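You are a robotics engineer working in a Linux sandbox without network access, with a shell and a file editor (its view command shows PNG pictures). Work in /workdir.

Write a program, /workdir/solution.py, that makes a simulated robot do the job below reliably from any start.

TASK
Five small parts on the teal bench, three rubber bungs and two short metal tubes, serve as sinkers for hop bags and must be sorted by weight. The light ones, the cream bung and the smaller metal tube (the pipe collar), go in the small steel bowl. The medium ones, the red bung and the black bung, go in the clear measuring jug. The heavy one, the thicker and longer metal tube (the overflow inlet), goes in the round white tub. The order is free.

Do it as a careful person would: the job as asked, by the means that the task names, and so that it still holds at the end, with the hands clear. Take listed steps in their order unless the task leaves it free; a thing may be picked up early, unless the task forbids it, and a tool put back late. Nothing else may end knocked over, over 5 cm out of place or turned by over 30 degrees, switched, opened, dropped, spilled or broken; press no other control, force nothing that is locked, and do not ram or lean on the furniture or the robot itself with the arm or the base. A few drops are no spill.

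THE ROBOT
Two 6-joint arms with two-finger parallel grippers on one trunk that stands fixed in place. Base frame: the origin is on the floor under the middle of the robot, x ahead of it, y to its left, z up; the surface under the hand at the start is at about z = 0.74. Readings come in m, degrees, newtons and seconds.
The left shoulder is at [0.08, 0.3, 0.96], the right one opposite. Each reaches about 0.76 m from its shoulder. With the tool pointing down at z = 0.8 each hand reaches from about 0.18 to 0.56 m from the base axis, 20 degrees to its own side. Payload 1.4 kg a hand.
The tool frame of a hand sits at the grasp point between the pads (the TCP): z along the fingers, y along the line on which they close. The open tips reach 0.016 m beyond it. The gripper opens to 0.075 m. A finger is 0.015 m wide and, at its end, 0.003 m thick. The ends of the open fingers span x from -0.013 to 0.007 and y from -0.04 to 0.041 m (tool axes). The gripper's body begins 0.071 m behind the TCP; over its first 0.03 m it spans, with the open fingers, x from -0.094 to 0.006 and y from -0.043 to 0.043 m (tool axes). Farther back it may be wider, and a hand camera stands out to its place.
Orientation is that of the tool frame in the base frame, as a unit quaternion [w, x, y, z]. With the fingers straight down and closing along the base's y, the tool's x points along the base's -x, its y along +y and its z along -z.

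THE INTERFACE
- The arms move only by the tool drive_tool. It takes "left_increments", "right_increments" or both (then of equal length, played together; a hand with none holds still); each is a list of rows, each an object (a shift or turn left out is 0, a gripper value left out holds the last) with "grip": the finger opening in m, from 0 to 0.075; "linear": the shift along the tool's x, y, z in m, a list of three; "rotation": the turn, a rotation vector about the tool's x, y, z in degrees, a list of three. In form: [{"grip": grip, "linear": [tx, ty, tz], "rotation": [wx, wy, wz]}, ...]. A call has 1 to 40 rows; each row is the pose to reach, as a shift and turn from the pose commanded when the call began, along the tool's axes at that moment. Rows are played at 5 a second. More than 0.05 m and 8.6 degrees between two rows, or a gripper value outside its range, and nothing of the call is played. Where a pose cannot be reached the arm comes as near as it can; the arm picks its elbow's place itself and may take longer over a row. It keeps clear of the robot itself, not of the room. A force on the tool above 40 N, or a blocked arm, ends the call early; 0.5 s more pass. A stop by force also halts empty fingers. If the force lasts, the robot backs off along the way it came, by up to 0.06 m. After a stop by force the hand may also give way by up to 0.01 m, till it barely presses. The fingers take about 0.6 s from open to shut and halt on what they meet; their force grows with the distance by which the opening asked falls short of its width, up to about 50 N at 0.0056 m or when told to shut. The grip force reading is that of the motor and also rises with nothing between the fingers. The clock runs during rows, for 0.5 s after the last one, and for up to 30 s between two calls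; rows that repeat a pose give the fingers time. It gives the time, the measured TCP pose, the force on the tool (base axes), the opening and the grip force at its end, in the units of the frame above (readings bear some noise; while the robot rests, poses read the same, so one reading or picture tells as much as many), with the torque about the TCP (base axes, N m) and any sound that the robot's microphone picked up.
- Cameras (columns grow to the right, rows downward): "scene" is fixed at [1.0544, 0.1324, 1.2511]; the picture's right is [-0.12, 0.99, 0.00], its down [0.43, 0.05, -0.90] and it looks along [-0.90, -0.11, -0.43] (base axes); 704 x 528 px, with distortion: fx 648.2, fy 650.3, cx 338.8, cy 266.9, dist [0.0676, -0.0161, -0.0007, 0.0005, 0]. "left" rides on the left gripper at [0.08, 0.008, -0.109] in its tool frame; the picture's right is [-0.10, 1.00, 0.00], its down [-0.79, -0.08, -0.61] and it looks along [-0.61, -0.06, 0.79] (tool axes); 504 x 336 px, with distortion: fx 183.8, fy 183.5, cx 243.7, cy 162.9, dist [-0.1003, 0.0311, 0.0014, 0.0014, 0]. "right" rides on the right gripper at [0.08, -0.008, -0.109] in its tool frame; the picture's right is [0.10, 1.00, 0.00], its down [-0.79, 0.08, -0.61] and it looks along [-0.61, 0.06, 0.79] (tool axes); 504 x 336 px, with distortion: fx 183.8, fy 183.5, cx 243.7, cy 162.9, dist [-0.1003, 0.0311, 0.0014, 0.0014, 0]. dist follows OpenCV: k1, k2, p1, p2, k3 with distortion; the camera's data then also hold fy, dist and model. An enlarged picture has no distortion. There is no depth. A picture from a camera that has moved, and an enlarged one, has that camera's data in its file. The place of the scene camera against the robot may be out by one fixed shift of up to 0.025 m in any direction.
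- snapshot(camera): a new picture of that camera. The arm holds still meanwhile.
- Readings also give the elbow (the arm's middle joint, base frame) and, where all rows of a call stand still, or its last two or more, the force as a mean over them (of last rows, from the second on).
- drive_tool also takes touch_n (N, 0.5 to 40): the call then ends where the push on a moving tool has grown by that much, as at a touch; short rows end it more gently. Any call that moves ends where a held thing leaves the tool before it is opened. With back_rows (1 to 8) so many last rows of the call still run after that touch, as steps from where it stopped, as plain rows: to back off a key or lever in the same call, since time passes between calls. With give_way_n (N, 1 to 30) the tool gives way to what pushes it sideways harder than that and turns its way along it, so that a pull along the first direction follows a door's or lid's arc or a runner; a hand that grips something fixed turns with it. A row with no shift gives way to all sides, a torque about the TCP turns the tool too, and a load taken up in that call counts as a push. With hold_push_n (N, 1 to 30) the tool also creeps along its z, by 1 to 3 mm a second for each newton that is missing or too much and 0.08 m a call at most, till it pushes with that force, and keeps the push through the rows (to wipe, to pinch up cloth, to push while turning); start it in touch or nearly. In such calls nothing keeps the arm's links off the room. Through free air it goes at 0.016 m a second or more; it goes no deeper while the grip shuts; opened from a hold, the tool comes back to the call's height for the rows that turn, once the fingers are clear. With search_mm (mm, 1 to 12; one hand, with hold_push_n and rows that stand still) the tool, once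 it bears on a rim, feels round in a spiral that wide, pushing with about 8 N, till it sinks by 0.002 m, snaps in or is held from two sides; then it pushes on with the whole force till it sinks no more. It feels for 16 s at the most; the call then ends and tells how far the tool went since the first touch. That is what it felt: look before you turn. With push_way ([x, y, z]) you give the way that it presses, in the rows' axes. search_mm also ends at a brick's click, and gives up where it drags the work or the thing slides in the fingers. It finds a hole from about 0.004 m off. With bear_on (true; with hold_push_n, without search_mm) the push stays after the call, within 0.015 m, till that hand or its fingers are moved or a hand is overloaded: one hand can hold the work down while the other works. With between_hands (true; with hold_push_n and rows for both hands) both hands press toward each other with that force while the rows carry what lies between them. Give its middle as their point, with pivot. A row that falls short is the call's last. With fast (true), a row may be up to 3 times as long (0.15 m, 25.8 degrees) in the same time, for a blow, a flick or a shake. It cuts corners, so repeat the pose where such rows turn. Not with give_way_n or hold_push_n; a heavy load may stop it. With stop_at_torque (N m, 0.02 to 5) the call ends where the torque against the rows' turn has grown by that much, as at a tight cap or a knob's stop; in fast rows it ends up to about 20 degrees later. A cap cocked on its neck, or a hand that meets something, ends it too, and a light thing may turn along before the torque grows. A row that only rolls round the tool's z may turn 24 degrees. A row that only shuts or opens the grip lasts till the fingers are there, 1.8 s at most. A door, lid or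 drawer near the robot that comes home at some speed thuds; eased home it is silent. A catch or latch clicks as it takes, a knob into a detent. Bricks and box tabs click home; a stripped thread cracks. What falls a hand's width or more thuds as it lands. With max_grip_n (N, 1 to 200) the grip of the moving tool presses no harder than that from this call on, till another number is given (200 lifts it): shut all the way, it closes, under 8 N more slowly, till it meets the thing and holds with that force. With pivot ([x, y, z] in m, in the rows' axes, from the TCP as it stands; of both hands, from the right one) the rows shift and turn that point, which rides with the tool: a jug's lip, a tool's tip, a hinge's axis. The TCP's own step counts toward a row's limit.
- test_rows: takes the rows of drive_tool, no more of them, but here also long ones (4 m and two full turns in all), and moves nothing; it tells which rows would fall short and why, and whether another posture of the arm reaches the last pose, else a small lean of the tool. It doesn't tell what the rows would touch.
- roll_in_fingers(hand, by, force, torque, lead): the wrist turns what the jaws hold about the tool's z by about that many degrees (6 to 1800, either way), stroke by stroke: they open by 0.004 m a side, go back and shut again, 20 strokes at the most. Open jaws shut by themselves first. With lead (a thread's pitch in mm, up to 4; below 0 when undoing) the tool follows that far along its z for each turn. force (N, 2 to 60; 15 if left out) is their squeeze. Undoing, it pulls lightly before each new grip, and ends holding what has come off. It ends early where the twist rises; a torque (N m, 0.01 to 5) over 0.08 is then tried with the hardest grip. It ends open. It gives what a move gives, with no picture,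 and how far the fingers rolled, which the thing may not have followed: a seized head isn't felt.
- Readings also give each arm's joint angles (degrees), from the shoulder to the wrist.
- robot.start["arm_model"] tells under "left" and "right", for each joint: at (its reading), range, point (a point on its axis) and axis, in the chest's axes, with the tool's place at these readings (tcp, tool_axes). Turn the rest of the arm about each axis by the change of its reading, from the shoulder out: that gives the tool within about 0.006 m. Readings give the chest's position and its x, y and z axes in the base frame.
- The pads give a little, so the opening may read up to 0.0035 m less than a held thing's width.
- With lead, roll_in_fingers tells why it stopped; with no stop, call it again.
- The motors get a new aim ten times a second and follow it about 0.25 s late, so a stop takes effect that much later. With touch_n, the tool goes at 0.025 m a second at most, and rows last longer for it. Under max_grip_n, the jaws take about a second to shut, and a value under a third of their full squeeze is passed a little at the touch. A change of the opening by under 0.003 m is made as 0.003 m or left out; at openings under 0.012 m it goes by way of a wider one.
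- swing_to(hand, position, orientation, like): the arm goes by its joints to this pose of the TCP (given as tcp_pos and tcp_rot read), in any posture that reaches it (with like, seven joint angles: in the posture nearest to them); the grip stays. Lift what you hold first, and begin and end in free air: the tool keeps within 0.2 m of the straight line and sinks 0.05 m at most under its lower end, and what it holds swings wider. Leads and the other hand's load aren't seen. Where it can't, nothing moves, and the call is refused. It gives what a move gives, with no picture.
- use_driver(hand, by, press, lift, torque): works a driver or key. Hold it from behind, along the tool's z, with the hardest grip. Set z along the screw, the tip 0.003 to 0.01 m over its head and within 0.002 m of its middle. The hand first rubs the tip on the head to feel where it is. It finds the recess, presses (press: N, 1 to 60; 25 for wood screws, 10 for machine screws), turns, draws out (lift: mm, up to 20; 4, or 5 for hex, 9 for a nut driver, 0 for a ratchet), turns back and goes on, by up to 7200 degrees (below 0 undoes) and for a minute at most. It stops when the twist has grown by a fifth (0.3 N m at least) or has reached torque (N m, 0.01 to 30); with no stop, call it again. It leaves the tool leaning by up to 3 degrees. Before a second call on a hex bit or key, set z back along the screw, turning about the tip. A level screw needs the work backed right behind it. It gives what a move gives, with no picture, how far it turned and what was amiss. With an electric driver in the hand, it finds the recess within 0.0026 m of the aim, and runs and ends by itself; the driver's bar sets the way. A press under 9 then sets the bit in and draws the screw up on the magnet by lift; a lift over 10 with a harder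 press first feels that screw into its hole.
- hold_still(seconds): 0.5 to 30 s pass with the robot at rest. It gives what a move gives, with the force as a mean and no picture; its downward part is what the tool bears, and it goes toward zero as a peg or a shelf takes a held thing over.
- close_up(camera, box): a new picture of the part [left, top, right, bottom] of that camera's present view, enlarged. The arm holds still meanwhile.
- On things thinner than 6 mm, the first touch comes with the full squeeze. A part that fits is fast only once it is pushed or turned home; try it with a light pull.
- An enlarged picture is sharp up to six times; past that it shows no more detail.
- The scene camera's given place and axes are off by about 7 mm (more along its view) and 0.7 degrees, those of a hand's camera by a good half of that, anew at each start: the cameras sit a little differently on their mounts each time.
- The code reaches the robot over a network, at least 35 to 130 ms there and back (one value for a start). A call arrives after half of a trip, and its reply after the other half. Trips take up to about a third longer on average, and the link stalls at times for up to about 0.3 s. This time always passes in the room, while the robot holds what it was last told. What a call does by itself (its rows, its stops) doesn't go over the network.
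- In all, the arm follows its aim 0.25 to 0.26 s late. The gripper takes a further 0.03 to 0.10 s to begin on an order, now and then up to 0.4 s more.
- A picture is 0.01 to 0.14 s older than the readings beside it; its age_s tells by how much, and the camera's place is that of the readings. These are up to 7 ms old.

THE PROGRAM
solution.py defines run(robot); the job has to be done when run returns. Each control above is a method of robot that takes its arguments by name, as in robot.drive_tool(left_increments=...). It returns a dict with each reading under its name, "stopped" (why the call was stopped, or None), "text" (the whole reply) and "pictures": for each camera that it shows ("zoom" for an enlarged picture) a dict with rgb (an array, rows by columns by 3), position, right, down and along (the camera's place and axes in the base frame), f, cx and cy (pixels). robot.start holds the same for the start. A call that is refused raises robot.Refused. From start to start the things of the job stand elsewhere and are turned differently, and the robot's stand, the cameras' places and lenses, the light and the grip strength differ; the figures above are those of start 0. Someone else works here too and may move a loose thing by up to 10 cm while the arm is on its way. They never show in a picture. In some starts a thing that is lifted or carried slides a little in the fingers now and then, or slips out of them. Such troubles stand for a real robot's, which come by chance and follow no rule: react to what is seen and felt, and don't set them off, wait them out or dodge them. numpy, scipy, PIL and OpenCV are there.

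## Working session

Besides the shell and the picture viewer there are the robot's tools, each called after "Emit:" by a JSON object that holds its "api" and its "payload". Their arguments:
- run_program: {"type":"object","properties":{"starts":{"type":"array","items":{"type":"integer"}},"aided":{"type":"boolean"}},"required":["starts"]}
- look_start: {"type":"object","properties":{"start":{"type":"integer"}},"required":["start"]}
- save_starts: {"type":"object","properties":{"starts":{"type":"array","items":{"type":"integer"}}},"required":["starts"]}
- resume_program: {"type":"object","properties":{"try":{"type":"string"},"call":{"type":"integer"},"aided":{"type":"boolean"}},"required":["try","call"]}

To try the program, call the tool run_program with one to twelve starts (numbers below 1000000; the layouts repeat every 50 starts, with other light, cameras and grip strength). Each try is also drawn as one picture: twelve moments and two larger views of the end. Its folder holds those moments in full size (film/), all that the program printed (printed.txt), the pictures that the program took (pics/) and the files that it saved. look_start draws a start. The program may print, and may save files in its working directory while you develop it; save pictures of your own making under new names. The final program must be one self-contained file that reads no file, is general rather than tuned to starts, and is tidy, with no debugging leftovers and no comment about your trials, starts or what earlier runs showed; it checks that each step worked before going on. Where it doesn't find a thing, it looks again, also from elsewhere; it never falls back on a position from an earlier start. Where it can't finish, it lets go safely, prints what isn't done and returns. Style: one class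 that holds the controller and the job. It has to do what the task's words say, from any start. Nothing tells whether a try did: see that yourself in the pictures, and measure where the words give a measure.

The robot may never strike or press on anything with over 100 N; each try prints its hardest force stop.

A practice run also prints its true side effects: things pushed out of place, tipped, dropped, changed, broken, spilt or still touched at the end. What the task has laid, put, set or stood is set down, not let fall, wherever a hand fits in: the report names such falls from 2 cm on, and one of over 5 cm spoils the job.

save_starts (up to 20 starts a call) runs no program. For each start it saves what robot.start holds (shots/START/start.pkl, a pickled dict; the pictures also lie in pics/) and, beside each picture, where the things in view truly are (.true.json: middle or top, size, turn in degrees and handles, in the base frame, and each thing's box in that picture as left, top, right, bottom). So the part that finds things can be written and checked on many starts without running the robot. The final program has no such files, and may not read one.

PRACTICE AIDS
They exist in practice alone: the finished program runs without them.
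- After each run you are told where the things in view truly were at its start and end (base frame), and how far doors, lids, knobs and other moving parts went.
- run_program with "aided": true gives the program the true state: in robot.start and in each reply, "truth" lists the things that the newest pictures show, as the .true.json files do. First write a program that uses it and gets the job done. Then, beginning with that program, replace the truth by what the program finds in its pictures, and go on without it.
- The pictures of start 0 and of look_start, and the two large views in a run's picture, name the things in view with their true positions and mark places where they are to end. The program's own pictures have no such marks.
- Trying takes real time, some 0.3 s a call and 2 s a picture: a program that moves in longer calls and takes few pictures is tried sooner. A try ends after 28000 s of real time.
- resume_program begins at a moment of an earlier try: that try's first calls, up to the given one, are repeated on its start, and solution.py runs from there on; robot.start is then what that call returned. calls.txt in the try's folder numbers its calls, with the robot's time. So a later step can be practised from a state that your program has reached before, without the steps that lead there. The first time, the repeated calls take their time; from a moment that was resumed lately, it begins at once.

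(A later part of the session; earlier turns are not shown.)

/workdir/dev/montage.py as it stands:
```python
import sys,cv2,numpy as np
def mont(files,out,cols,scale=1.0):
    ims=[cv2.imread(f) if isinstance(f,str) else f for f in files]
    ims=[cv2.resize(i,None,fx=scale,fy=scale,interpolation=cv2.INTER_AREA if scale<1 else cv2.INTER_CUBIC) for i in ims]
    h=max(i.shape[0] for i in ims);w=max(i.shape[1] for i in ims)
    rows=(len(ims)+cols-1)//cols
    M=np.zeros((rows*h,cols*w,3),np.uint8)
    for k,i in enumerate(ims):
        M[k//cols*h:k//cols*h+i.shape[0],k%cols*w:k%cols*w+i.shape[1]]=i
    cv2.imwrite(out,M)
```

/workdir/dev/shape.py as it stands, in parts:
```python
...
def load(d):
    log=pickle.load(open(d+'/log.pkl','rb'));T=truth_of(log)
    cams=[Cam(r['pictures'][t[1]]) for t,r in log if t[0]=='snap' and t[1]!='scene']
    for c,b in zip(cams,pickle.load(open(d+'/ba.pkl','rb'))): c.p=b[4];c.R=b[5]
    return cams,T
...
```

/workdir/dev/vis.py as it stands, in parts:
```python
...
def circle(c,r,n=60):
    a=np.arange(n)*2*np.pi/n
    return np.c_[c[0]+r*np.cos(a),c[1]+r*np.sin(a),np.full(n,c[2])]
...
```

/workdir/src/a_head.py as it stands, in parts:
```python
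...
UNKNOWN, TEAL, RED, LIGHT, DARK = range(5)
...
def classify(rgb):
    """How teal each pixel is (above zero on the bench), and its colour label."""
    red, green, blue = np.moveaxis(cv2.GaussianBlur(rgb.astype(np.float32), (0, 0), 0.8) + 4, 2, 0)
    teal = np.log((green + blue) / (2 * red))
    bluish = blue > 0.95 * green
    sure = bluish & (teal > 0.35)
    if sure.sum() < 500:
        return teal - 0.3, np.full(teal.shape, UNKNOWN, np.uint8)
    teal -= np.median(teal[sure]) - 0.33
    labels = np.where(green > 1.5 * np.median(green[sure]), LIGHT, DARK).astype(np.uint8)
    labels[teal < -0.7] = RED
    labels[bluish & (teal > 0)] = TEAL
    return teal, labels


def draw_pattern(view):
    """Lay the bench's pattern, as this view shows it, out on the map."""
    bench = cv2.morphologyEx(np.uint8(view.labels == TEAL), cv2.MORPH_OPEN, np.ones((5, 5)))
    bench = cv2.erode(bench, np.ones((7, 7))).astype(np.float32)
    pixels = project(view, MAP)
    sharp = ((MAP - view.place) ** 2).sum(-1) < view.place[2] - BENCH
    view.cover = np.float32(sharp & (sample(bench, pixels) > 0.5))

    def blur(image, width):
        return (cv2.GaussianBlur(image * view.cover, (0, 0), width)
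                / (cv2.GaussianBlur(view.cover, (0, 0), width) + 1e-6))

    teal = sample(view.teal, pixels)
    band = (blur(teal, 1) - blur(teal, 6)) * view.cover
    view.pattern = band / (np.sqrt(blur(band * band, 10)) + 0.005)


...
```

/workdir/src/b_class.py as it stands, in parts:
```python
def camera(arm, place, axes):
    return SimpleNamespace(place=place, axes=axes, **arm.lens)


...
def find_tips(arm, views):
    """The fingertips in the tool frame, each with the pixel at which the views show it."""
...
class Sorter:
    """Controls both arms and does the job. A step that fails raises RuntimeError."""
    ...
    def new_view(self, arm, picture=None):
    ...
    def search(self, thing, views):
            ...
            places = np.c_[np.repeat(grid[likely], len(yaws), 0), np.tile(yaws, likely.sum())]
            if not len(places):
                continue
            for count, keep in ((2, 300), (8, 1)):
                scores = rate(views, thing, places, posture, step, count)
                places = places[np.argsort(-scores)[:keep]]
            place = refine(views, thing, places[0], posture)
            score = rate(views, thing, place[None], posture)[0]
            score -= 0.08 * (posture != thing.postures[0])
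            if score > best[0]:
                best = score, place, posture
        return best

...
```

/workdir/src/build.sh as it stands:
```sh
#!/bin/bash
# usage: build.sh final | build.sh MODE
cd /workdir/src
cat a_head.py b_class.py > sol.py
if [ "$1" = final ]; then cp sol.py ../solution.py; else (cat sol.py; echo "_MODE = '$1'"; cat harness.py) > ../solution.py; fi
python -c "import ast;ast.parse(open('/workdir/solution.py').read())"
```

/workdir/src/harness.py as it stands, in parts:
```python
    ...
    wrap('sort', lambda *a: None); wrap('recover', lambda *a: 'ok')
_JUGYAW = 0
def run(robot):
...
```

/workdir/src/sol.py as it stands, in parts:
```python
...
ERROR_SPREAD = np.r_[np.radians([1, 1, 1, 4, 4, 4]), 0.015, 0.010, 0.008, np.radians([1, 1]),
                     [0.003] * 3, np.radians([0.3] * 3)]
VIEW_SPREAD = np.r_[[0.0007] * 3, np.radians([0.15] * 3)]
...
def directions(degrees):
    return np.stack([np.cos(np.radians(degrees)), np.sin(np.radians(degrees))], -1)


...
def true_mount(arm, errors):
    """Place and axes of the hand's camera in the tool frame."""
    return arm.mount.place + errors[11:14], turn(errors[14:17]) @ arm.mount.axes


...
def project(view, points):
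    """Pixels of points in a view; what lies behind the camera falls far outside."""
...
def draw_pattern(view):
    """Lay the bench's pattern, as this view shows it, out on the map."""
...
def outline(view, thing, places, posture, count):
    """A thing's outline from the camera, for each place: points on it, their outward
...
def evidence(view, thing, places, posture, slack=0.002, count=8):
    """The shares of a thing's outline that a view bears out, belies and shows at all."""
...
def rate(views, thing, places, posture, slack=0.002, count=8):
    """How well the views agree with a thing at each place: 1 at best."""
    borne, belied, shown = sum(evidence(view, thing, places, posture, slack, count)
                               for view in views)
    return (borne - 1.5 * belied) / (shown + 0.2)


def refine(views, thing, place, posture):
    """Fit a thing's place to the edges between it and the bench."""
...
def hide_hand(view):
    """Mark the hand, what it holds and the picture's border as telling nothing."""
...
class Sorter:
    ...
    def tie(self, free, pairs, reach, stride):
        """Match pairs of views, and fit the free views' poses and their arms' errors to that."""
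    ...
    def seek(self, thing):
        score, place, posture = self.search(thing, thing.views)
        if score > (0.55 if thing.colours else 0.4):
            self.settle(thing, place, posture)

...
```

Emit:
{"api": "run_program", "payload": {"starts": [0,1], "aided": true}}

```text
start 0: the program ran to its end; ended at 39 s after 40 calls; force stops 0; side effects: none; picture: runs/008_start0/film.png
truly, at the start (base frame, m): pipe collar middle [0.31, 0.27, 0.749], turned -90.0 degrees; weighing bowl middle [0.445, 0.331, 0.763], turned -166.0 degrees; rubber bung middle [0.327, 0.199, 0.754], turned 122.0 degrees; rubber bung middle [0.197, -0.086, 0.754], turned -31.0 degrees; measuring jug middle [0.523, 0.073, 0.812], turned 100.0 degrees; rubber bung middle [0.272, 0.108, 0.754], turned 48.0 degrees; overflow inlet middle [0.3, -0.14, 0.753], turned -90.0 degrees; grist tub middle [0.478, -0.131, 0.783], turned -169.0 degrees; yeast glass middle [0.595, -0.31, 0.79], turned -90.0 degrees; teaspoon middle [0.47, -0.47, 0.747], turned -85.0 degrees; lid middle [0.625, -0.11, 0.829], turned -83.0 degrees; hop jar middle [0.625, -0.11, 0.786], turned -83.0 degrees; grain scoop middle [0.665, 0.13, 0.761], turned -87.0 degrees; lid middle [0.55, -0.64, 0.859], turned -102.0 degrees; malt jar middle [0.55, -0.64, 0.801], turned -102.0 degrees; beer bottle middle [0.78, -0.38, 0.853], turned -67.0 degrees
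truly, at the end (base frame, m): pipe collar middle [0.31, 0.27, 0.749], turned -90.0 degrees; weighing bowl middle [0.445, 0.331, 0.763], turned -166.0 degrees; rubber bung middle [0.327, 0.199, 0.754], turned 122.0 degrees; rubber bung middle [0.197, -0.086, 0.754], turned -31.0 degrees; measuring jug middle [0.523, 0.073, 0.812], turned 100.0 degrees; rubber bung middle [0.272, 0.108, 0.754], turned 48.0 degrees; overflow inlet middle [0.3, -0.14, 0.753], turned -90.0 degrees; grist tub middle [0.478, -0.131, 0.783], turned -169.0 degrees; teaspoon middle [0.47, -0.47, 0.747], turned -85.0 degrees; lid middle [0.55, -0.64, 0.859], turned -102.0 degrees; yeast glass middle [0.595, -0.31, 0.79], turned -90.0 degrees; malt jar middle [0.55, -0.64, 0.801], turned -102.0 degrees; crown cap middle [0.64, -0.44, 0.743], turned -90.0 degrees; crown cap middle [0.64, -0.5, 0.743], turned -90.0 degrees
truly, parts that move: kitchen scale tare button slides from 0 (shut) to 2 (open) mm: -0 at the start, -0 to -0 on the way, -0 at the end; dial turns from 0 (shut) to 355 (open) degrees: 0 at the start, 0 to 0 on the way, 0 at the end
calls 41 clock 38.6 cpu 19

start 1: the program ran to its end; ended at 37 s after 40 calls; force stops 0; side effects: none; picture: runs/008_start1/film.png
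truly, at the start (base frame, m): pipe collar middle [0.41, 0.17, 0.749], turned -90.0 degrees; weighing bowl middle [0.515, 0.28, 0.763], turned -92.0 degrees; rubber bung middle [0.354, 0.027, 0.754], turned 31.0 degrees; rubber bung middle [0.323, -0.137, 0.754], turned -56.0 degrees; measuring jug middle [0.586, -0.045, 0.812], turned 67.0 degrees; rubber bung middle [0.421, -0.066, 0.754], turned 79.0 degrees; overflow inlet middle [0.4, -0.24, 0.753], turned -90.0 degrees; grist tub middle [0.538, -0.355, 0.783], turned 99.0 degrees; middle bench drawer middle [0.45, -0.29, 0.628], slid to 0.0 (shut 0.0, open 0.34); left bench drawer middle [0.45, 0.16, 0.628], slid to 0.0 (shut 0.0, open 0.34); yeast glass middle [0.695, -0.41, 0.79], turned -90.0 degrees; lid middle [0.725, -0.21, 0.829], turned -83.0 degrees; hop jar middle [0.725, -0.21, 0.786], turned -83.0 degrees; teaspoon middle [0.57, -0.57, 0.747], turned -85.0 degrees; kitchen scale tare button middle [0.814, -0.225, 0.759], slid to -0.0 (shut 0.0, open 0.002)
truly, at the end (base frame, m): pipe collar middle [0.41, 0.17, 0.749], turned -90.0 degrees; weighing bowl middle [0.515, 0.28, 0.763], turned -92.0 degrees; rubber bung middle [0.354, 0.027, 0.754], turned 31.0 degrees; rubber bung middle [0.323, -0.137, 0.754], turned -56.0 degrees; measuring jug middle [0.586, -0.045, 0.812], turned 67.0 degrees; rubber bung middle [0.421, -0.066, 0.754], turned 79.0 degrees; overflow inlet middle [0.4, -0.24, 0.753], turned -90.0 degrees; grist tub middle [0.538, -0.355, 0.783], turned 99.0 degrees; middle bench drawer middle [0.45, -0.29, 0.628], slid to 0.0 (shut 0.0, open 0.34); teaspoon middle [0.57, -0.57, 0.747], turned -85.0 degrees
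truly, parts that move: middle bench drawer slides from 0 (shut) to 340 (open) mm: 0 at the start, 0 to 0 on the way, 0 at the end; left bench drawer slides from 0 (shut) to 340 (open) mm: 0 at the start, 0 to 0 on the way, 0 at the end; kitchen scale tare button slides from 0 (shut) to 2 (open) mm: -0 at the start, -0 to -0 on the way, -0 at the end
calls 41 clock 37.1 cpu 23
```

```bash
cd /workdir; cut -c1-330 runs/008_start0/trace.txt runs/008_start1/trace.txt; cd dev; python -c "
from montage import mont
import glob
f=sorted(glob.glob('../runs/008_start0/pics/*.png'))
f=[x for x in f if 'scene' not in x]
mont(f[2:],'m0.png',4,0.8)"
```

```text
[ 40 t=  38.6] search white tub views 14 score 0.71 [ 0.48  -0.134  0.   ] upright (0.1s)
[ 40 t=  38.6] search steel bowl views 14 score 0.96 [0.445 0.331 0.   ] upright (0.1s)
[ 40 t=  38.6] search measuring jug views 14 score 0.65 [0.527 0.058 0.   ] upright (0.1s)
[ 40 t=  38.6] search black bung views 14 score 0.67 [  0.273   0.105 118.376] lying (3.9s)
[ 40 t=  38.6] search red bung views 14 score 0.49 [ 0.197 -0.089  0.   ] upright (2.0s)
[ 40 t=  38.6] search cream bung views 14 score 0.97 [0.327 0.199 0.   ] upright (3.3s)
[ 40 t=  38.6] search overflow inlet views 14 score 0.90 [ 0.301 -0.143  0.674] lying (2.5s)
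[ 40 t=  38.6] search pipe collar views 14 score 0.93 [ 0.309  0.271 -0.46 ] lying (2.1s)
[ 40 t=  38.6] calibrate left tips 2 dq [-0.5  0.9 -0.7  4.  -0.8  1.8] mount [ 2.5  0.9 -3.6] right tips 2 dq [-0.1  0.2  0.  -0.9 -0.2 -0.2] mount [-6.8 -1.7  9.4]
   white.+2,-3 steel.-0,+0 measu.+6,-27 black.+1,-3 red? cream.-0,-0 overf.+1,-3 pipe.-1,+1
   white tub[ 0.48  -0.134  0.   ] steel bowl[0.445 0.331 0.   ] measuring jug[0.527 0.058 0.   ] black bung[  0.273   0.105 118.376] red bungNone cream bung[0.327 0.199 0.   ] overflow inlet[ 0.301 -0.143  0.674] pipe collar[ 0.309  0.271 -0.46 ] (18.6s)
[ 40 t=  38.6] cpu 18.640714135
[ 40 t=  37.1] search white tub views 14 score 0.69 [ 0.537 -0.358  0.   ] upright (0.1s)
[ 40 t=  37.1] search steel bowl views 14 score 0.97 [0.515 0.28  0.   ] upright (0.1s)
[ 40 t=  37.1] search measuring jug views 14 score 0.77 [ 0.582 -0.06   0.   ] upright (0.2s)
[ 40 t=  37.1] search black bung views 14 score 0.86 [ 0.421 -0.067  0.   ] upright (4.9s)
[ 40 t=  37.1] search red bung views 14 score 0.78 [ 0.321 -0.139  0.   ] upright (3.5s)
[ 40 t=  37.1] search cream bung views 14 score 0.94 [0.354 0.026 0.   ] upright (5.3s)
[ 40 t=  37.1] search overflow inlet views 14 score 0.93 [ 0.399 -0.242  0.311] lying (2.6s)
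[ 40 t=  37.1] search pipe collar views 14 score 0.96 [ 0.41   0.17  -0.249] lying (1.9s)
[ 40 t=  37.1] calibrate left tips 2 dq [-0.9  0.6 -1.1  3.1 -3.   0.3] mount [ 1.1  2.  -1.8] right tips 2 dq [-0.5  0.4 -0.8  4.1 -0.7  0.9] mount [-6.9 -0.3  6.7]
   white.-1,-3 steel.+0,+0 measu.-9,-26 black.-0,-1 red.-2,-2 cream.+0,-1 overf.-1,-2 pipe.+0,-0
   white tub[ 0.537 -0.358  0.   ] steel bowl[0.515 0.28  0.   ] measuring jug[ 0.582 -0.06   0.   ] black bung[ 0.421 -0.067  0.   ] red bung[ 0.321 -0.139  0.   ] cream bung[0.354 0.026 0.   ] overflow inlet[ 0.399 -0.242  0.311] pipe collar[ 0.41   0.17  -0.249] (23.4s)
[ 40 t=  37.1] cpu 23.447224884
```

View /workdir/dev/m0.png

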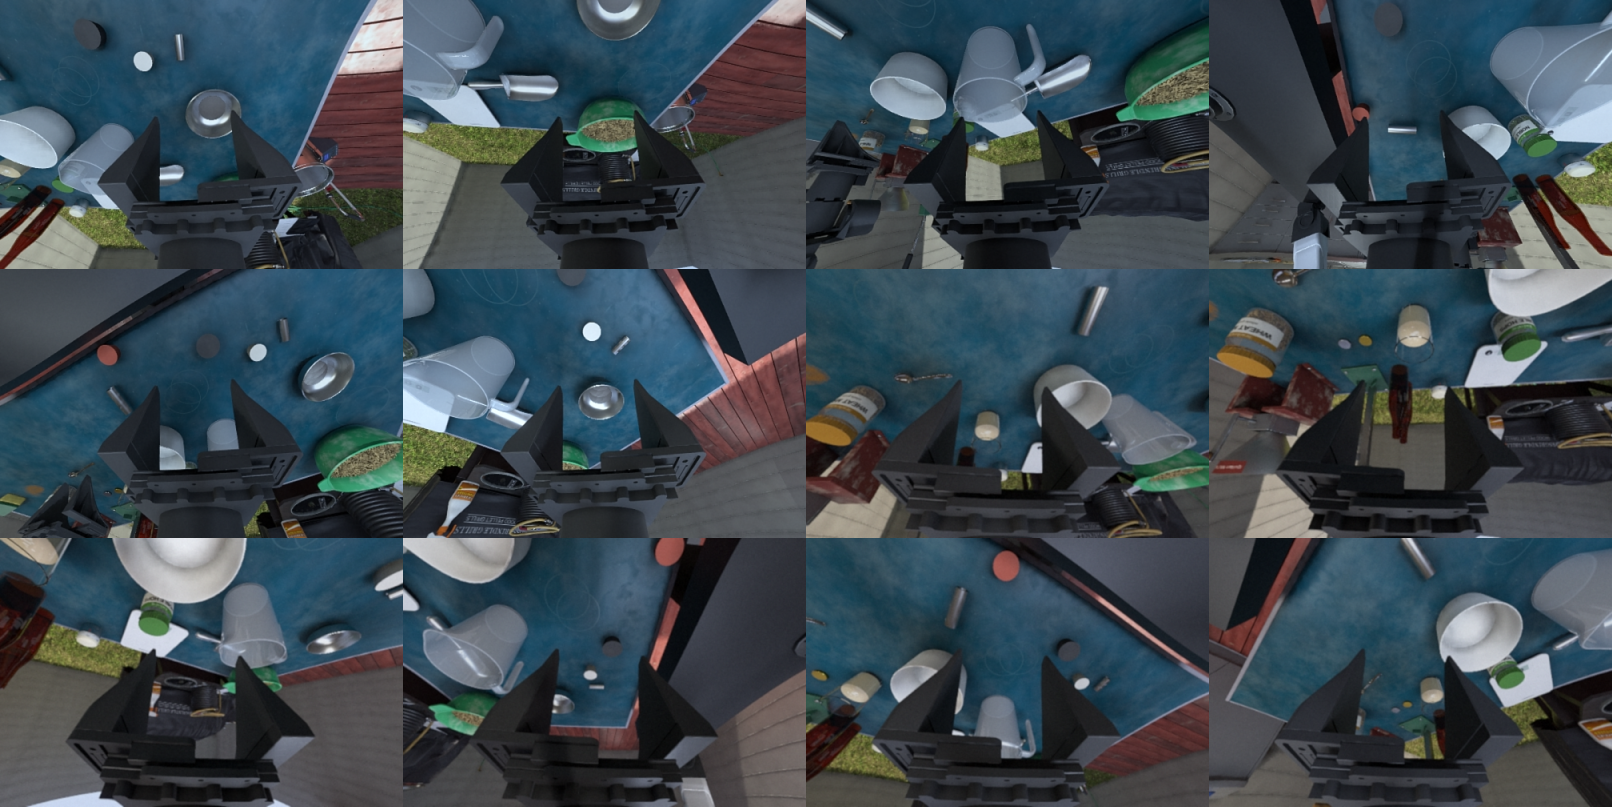

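```bash
cd /workdir/runs/008_start0/pics; ls; cat 000_right.json; echo; cat 000_left.json; echo; cat $(ls *_right.json | tail -1); cd /workdir/dev; python -c "
from montage import mont
import glob,cv2
f=['../runs/008_start0/pics/000_left.png','../runs/008_start0/pics/000_right.png',sorted(glob.glob('../runs/008_start0/pics/*right.png'))[1],'../runs/008_start1/pics/000_left.png','../runs/008_start1/pics/000_right.png',sorted(glob.glob('../runs/008_start1/pics/*right.png'))[1]]
print([cv2.imread(x).shape for x in f])
mont(f,'m0.png',3,1)"
```

```text
000_left.json
000_left.png
000_right.json
000_right.png
000_scene.json
000_scene.png
003_left.json
003_left.png
006_left.json
006_left.png
010_left.json
010_left.png
013_left.json
013_left.png
017_left.json
017_left.png
020_left.json
020_left.png
026_right.json
026_right.png
029_right.json
029_right.png
033_right.json
033_right.png
036_right.json
036_right.png
040_right.json
040_right.png
043_right.json
043_right.png
{"position": [0.3165, -0.3069, 0.9926], "right": [-0.1083, 0.994, 0.0085], "down": [0.7862, 0.0804, 0.6128], "along": [0.6085, 0.073, -0.7901], "f": 183.8, "cx": 243.7, "cy": 162.9, "fy": 183.5, "dist": [-0.1003, 0.0311, 0.0014, 0.0014, 0], "model": "radial", "age_s": 0.024}
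{"position": [0.3177, 0.3066, 0.9943], "right": [0.1079, 0.9942, -0.0066], "down": [0.7812, -0.0807, 0.6191], "along": [0.615, -0.0719, -0.7853], "f": 183.8, "cx": 243.7, "cy": 162.9, "fy": 183.5, "dist": [-0.1003, 0.0311, 0.0014, 0.0014, 0], "model": "radial", "age_s": 0.021}
{"position": [0.2668, -0.1454, 1.0718], "right": [0.64, 0.7683, -0.0151], "down": [0.58, -0.47, 0.6654], "along": [0.504, -0.4346, -0.7463], "f": 183.8, "cx": 243.7, "cy": 162.9, "fy": 183.5, "dist": [-0.1003, 0.0311, 0.0014, 0.0014, 0], "model": "radial", "age_s": 0.023}[(336, 504, 3), (336, 504, 3), (336, 504, 3), (336, 504, 3), (336, 504, 3), (336, 504, 3)]
```

View /workdir/dev/m0.png

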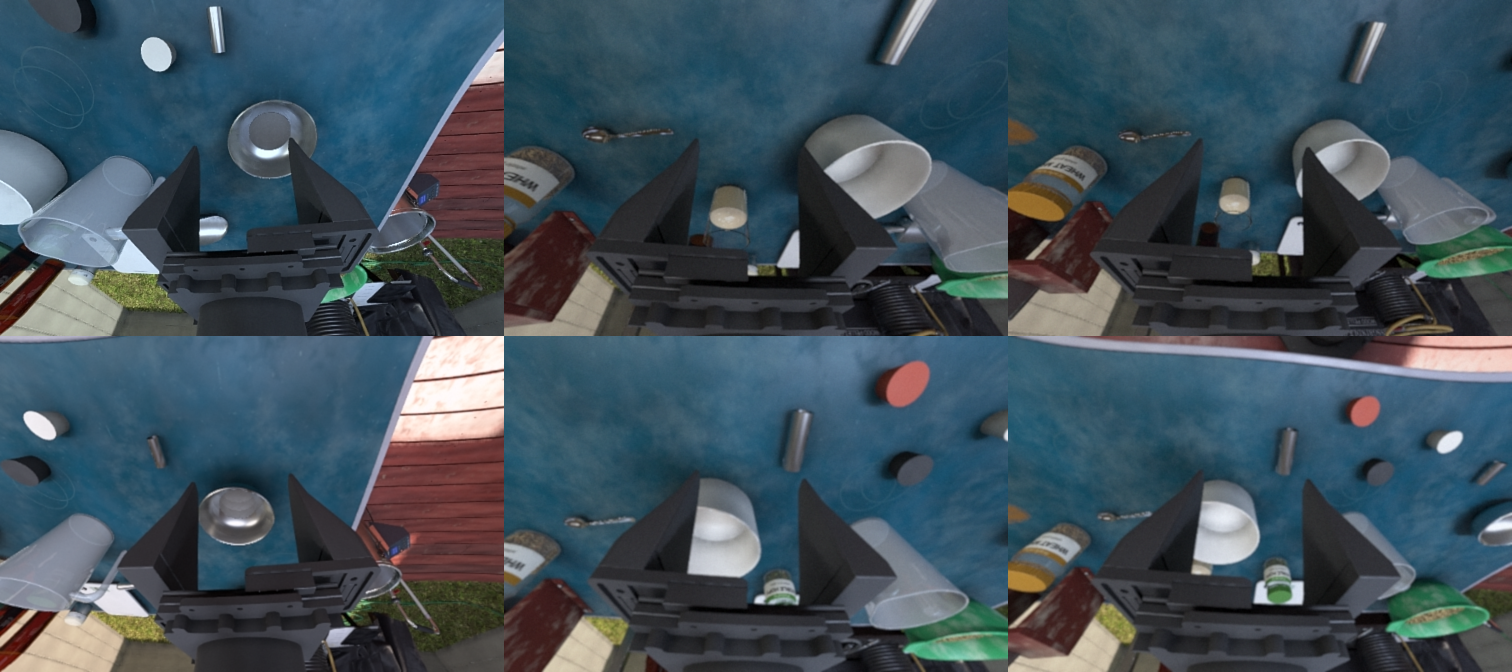

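```bash
cd /workdir/src; export OMP_NUM_THREADS=1 OPENBLAS_NUM_THREADS=1; python - <<'EOF'
import pickle,sol,numpy as np
from types import SimpleNamespace as NS
np.set_printoptions(suppress=True,precision=1,linewidth=200)
D={'left':[],'right':[]}
for i in range(30):
    st=pickle.load(open(f'/workdir/shots/{i}/start.pkl','rb'));s=sol.Sorter(NS(start=st))
    for a in s.arms:
        v=s.new_view(a,st['pictures'][a.name]);t=sol.find_tips(a,[v])
        own=sol.camera(a,*sol.true_mount(a,a.errors))
        if len(t)==2:
            e=np.array([p-sol.project(own,x) for x,p in t]);D[a.name].append([i,*e.mean(0),*(e[1]-e[0])])
for h in D:
    d=np.array(D[h]);print(h,len(d),'mean',d.mean(0)[1:],'sd',d.std(0)[1:]);print(d.T)
EOF
```

```text
left 19 mean [ 0.5 -0.1 -0.6  0.9] sd [3.3 3.  5.5 2.6]
[[  1.    3.    5.    7.    9.   10.   14.   15.   16.   17.   19.   20.   21.   23.   24.   26.   27.   28.   29. ]
 [ -3.1   7.6   0.1   4.5   1.5   2.1  -2.6   2.9   1.6  -2.   -4.9   3.6  -1.9  -4.3  -3.1   4.1   2.4  -0.8   1.2]
 [  0.6  -1.2   3.2   1.6  -1.2  -1.6  -1.9   2.1   0.4  -1.1   4.4  -6.5  -4.4   1.6   4.2  -0.8   2.8   1.1  -5.4]
 [  0.4  -7.9   2.2   1.    2.5   1.8   3.6  -2.4  -0.6  -5.2  -0.4   2.1   4.1   0.6   2.4   6.4 -19.6   0.   -2.5]
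 [ -0.2  10.    0.5   0.2   0.5  -1.2   0.8   0.2  -0.2   0.8   0.2   0.   -0.8   0.8   0.5  -0.5   6.    0.2  -1.2]]
right 10 mean [-0.5 -1.1  2.7 -0.9] sd [4.2 1.7 3.4 2.3]
[[ 3.   6.   7.   8.   9.  13.  17.  18.  24.  29. ]
 [ 0.6 -2.6  2.5  7.1 -7.2  2.6 -5.6 -2.7 -2.6  2.8]
 [-0.4 -4.9  0.   0.1  0.   1.6 -2.9 -1.2 -1.5 -1.5]
 [-0.4  8.9  2.   8.8  2.8  2.   0.6  2.9 -2.2  1.5]
 [-0.2 -0.2 -0.5 -7.8 -0.5 -0.8  0.2  0.5 -0.5  0.5]]
```

```bash
cd /workdir/src; sed -i 's/\[0.003\] \* 3, np.radians(\[0.3\] \* 3)\]/[0.005] * 3, np.radians([0.4] * 3)]/' a_head.py; sed -i 's/^_JUGYAW = 0/_JUGYAW = 180/' harness.py; ./build.sh calibrate
cat > rep.py <<'EOF'
import pickle,sys,os,numpy as np,cv2,time
sys.path.insert(0,'/workdir/dev');sys.path.insert(0,'/workdir/src')
from montage import mont
import sol
from types import SimpleNamespace as NS
np.set_printoptions(suppress=True,precision=3,linewidth=200)
NAMES={'pipe collar':'pipe collar','overflow inlet':'overflow inlet','weighing bowl':'steel bowl','measuring jug':'measuring jug','grist tub':'white tub'}
def truth_update(T,r):
    for o in r.get('truth',[]):
        n=NAMES.get(o['name'])
        if o['name']=='rubber bung': n={36:'cream bung',42:'red bung',48:'black bung'}.get(round(max(o['size'])*1000))
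        if n:
            c=np.array(o['centre'])
            if n=='measuring jug': c[:2]-=0.012*sol.directions(o['yaw'])
            T[n]=np.r_[c,o['yaw']]
def replay(d,upto=None,seek=False):
    """Calibrate from the log; returns sorter, the later (index, arm, picture, reading, truth) and truth"""
    log=pickle.load(open(f'/workdir/runs/{d}/log.pkl','rb'));s=sol.Sorter(NS(start=log[0][2]));T={};truth_update(T,log[0][2])
    arm={a.name:a for a in s.arms};shots=[(0,a,log[0][2]['pictures'][a.name],log[0][2],dict(T)) for a in s.arms];last=log[0][2]
    for i,(n,kw,r) in enumerate(log[1:],1):
        truth_update(T,r)
        if 'left_tcp_pos' in r: last=r
        if n=='snapshot': shots.append((i,arm[kw['camera']],r['pictures'][kw['camera']],last,dict(T)))
    n=2+2*len(sol.LOOKOUTS);views=[]
    for i,a,p,r,_ in shots[:n]:
        s.reading=r;v=s.new_view(a,p);v.rgb=p['rgb'];v.i=i;views.append(v)
    for a in s.arms: a.tips=sol.find_tips(a,[v for v in views if v.arm is a])
    cache=f'/workdir/runs/{d}/cal.pkl'
    if os.path.exists(cache) and not os.environ.get('FRESH'):
        P,E=pickle.load(open(cache,'rb'))
        for v,(p,a) in zip(views,P): v.place,v.axes=p,a
        for a,e in zip(s.arms,E): a.errors=e
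        for v in views: sol.draw_pattern(v)
    else:
        for v in views: sol.draw_pattern(v)
        for reach in (30,12,4): s.matches=s.tie(views,sol.combinations(views,2),reach,20)
        pickle.dump(([(v.place,v.axes) for v in views],[a.errors for a in s.arms]),open(cache,'wb'))
    for v in views: sol.hide_hand(v)
    s.views=views
    if seek:
        for t in s.things: t.views=list(views);s.seek(t)
    return s,shots[n:],shots[n-1][4]
PAL=np.array([(0,0,0),(140,110,0),(0,0,220),(255,255,255),(110,110,110)],np.uint8)
def crop(v,thing,place,posture,S=4,half=30,labels=True):
    P=sol.outline(v,thing,place[None],posture,8);uv=sol.project(v,P[0][0])[P[2][0]>0]
    c=uv.mean(0);half=int(max(half,np.abs(uv-c).max()+8));half=min(half,160);S=120/half
    M=np.array([[S,0,-(c[0]-half)*S],[0,S,-(c[1]-half)*S]])
    ims=[cv2.warpAffine(np.ascontiguousarray((255*(v.rgb[...,::-1]/255.)**0.7).astype(np.uint8)),M,(240,240),flags=cv2.INTER_CUBIC)]
    if labels: ims.append(cv2.warpAffine(PAL[v.labels],M,(240,240),flags=cv2.INTER_NEAREST))
    for im in ims:
        for u in uv: cv2.circle(im,tuple(int(round(x)) for x in np.clip(M@np.r_[u,1],-999,999)),1,(0,255,255),-1)
    e=sol.evidence(v,thing,place[None],posture)[:,0]
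    cv2.putText(ims[0],'%d: %.2f %.2f %.2f'%(v.i,*e),(3,14),0,0.5,(0,255,0),1)
    return np.vstack(ims),e
def thing(s,n): return next(t for t in s.things if t.name.startswith(n))
EOF
export OMP_NUM_THREADS=1 OPENBLAS_NUM_THREADS=1; python - <<'EOF'
from rep import *
s,later,T=replay('008_start0');ims=[]
for n in ('black','red'):
    t=thing(s,n);p=sol.refine(s.views,t,np.r_[T[t.name][:2],0],'upright');print(p,sol.rate(s.views,t,p[None],'upright'))
    r=[crop(v,t,p,'upright') for v in s.views];r=[x[0] for x in r if x[1][2]>0.2][:8];ims+=r+[r[0]*0]*(8-len(r))
mont(ims,'/workdir/dev/m0.png',8)
EOF
```

```text
[0.272 0.107 0.   ] [0.61]
[ 0.197 -0.089  0.   ] [0.488]
```

View /workdir/dev/m0.png

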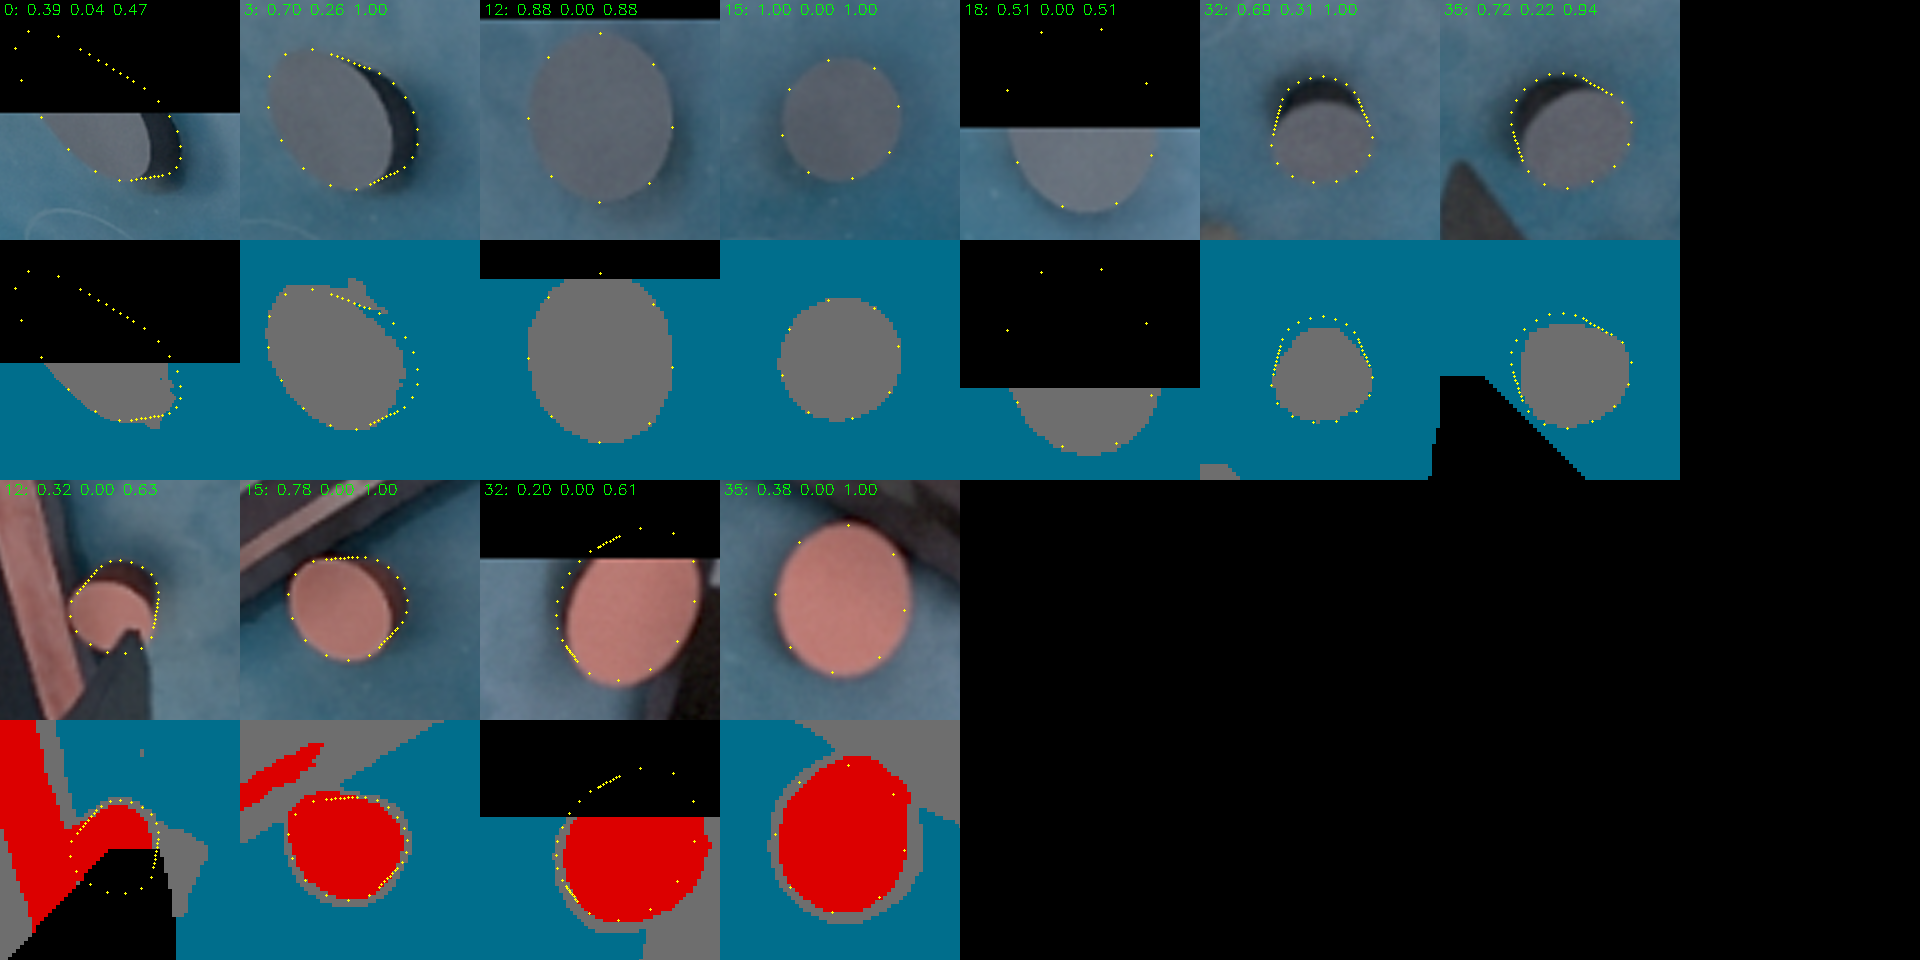

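```bash
cd /workdir/src; python - <<'EOF'
p='a_head.py';s=open(p).read()
old=s[s.index("    teal -= np.median(teal[sure]) - 0.33"):s.index("def draw_pattern")]
new='''    teal -= np.median(teal[sure]) - 0.33
    brightness = green / np.median(green[sure])
    labels = np.where(brightness > 1.5, LIGHT, DARK).astype(np.uint8)
    labels[teal < -0.7] = RED
    # Strong colours bleed over their edges, so next to them the line is drawn half way.
    teal -= np.minimum(0, (cv2.erode(teal, np.ones((7, 7))) + 0.33) / 2)
    labels[bluish & (teal > 0)] = TEAL
    labels[(brightness < 0.5) & (np.abs(teal - 0.05) < 0.2)] = UNKNOWN
    return teal, labels


'''
s=s.replace(old,new);open(p,'w').write(s)
p='b_class.py';s=open(p).read()
s=s.replace('''            score -= 0.08 * (posture != thing.postures[0])
            if score > best[0]:
                best = score, place, posture
''','''            score -= 0.15 * (posture != thing.postures[0])
            if score > best[0]:
                best = score, place, posture
            if score > 0.7:
                break
''');open(p,'w').write(s)
EOF
./build.sh calibrate
```

```text
(no output)
```

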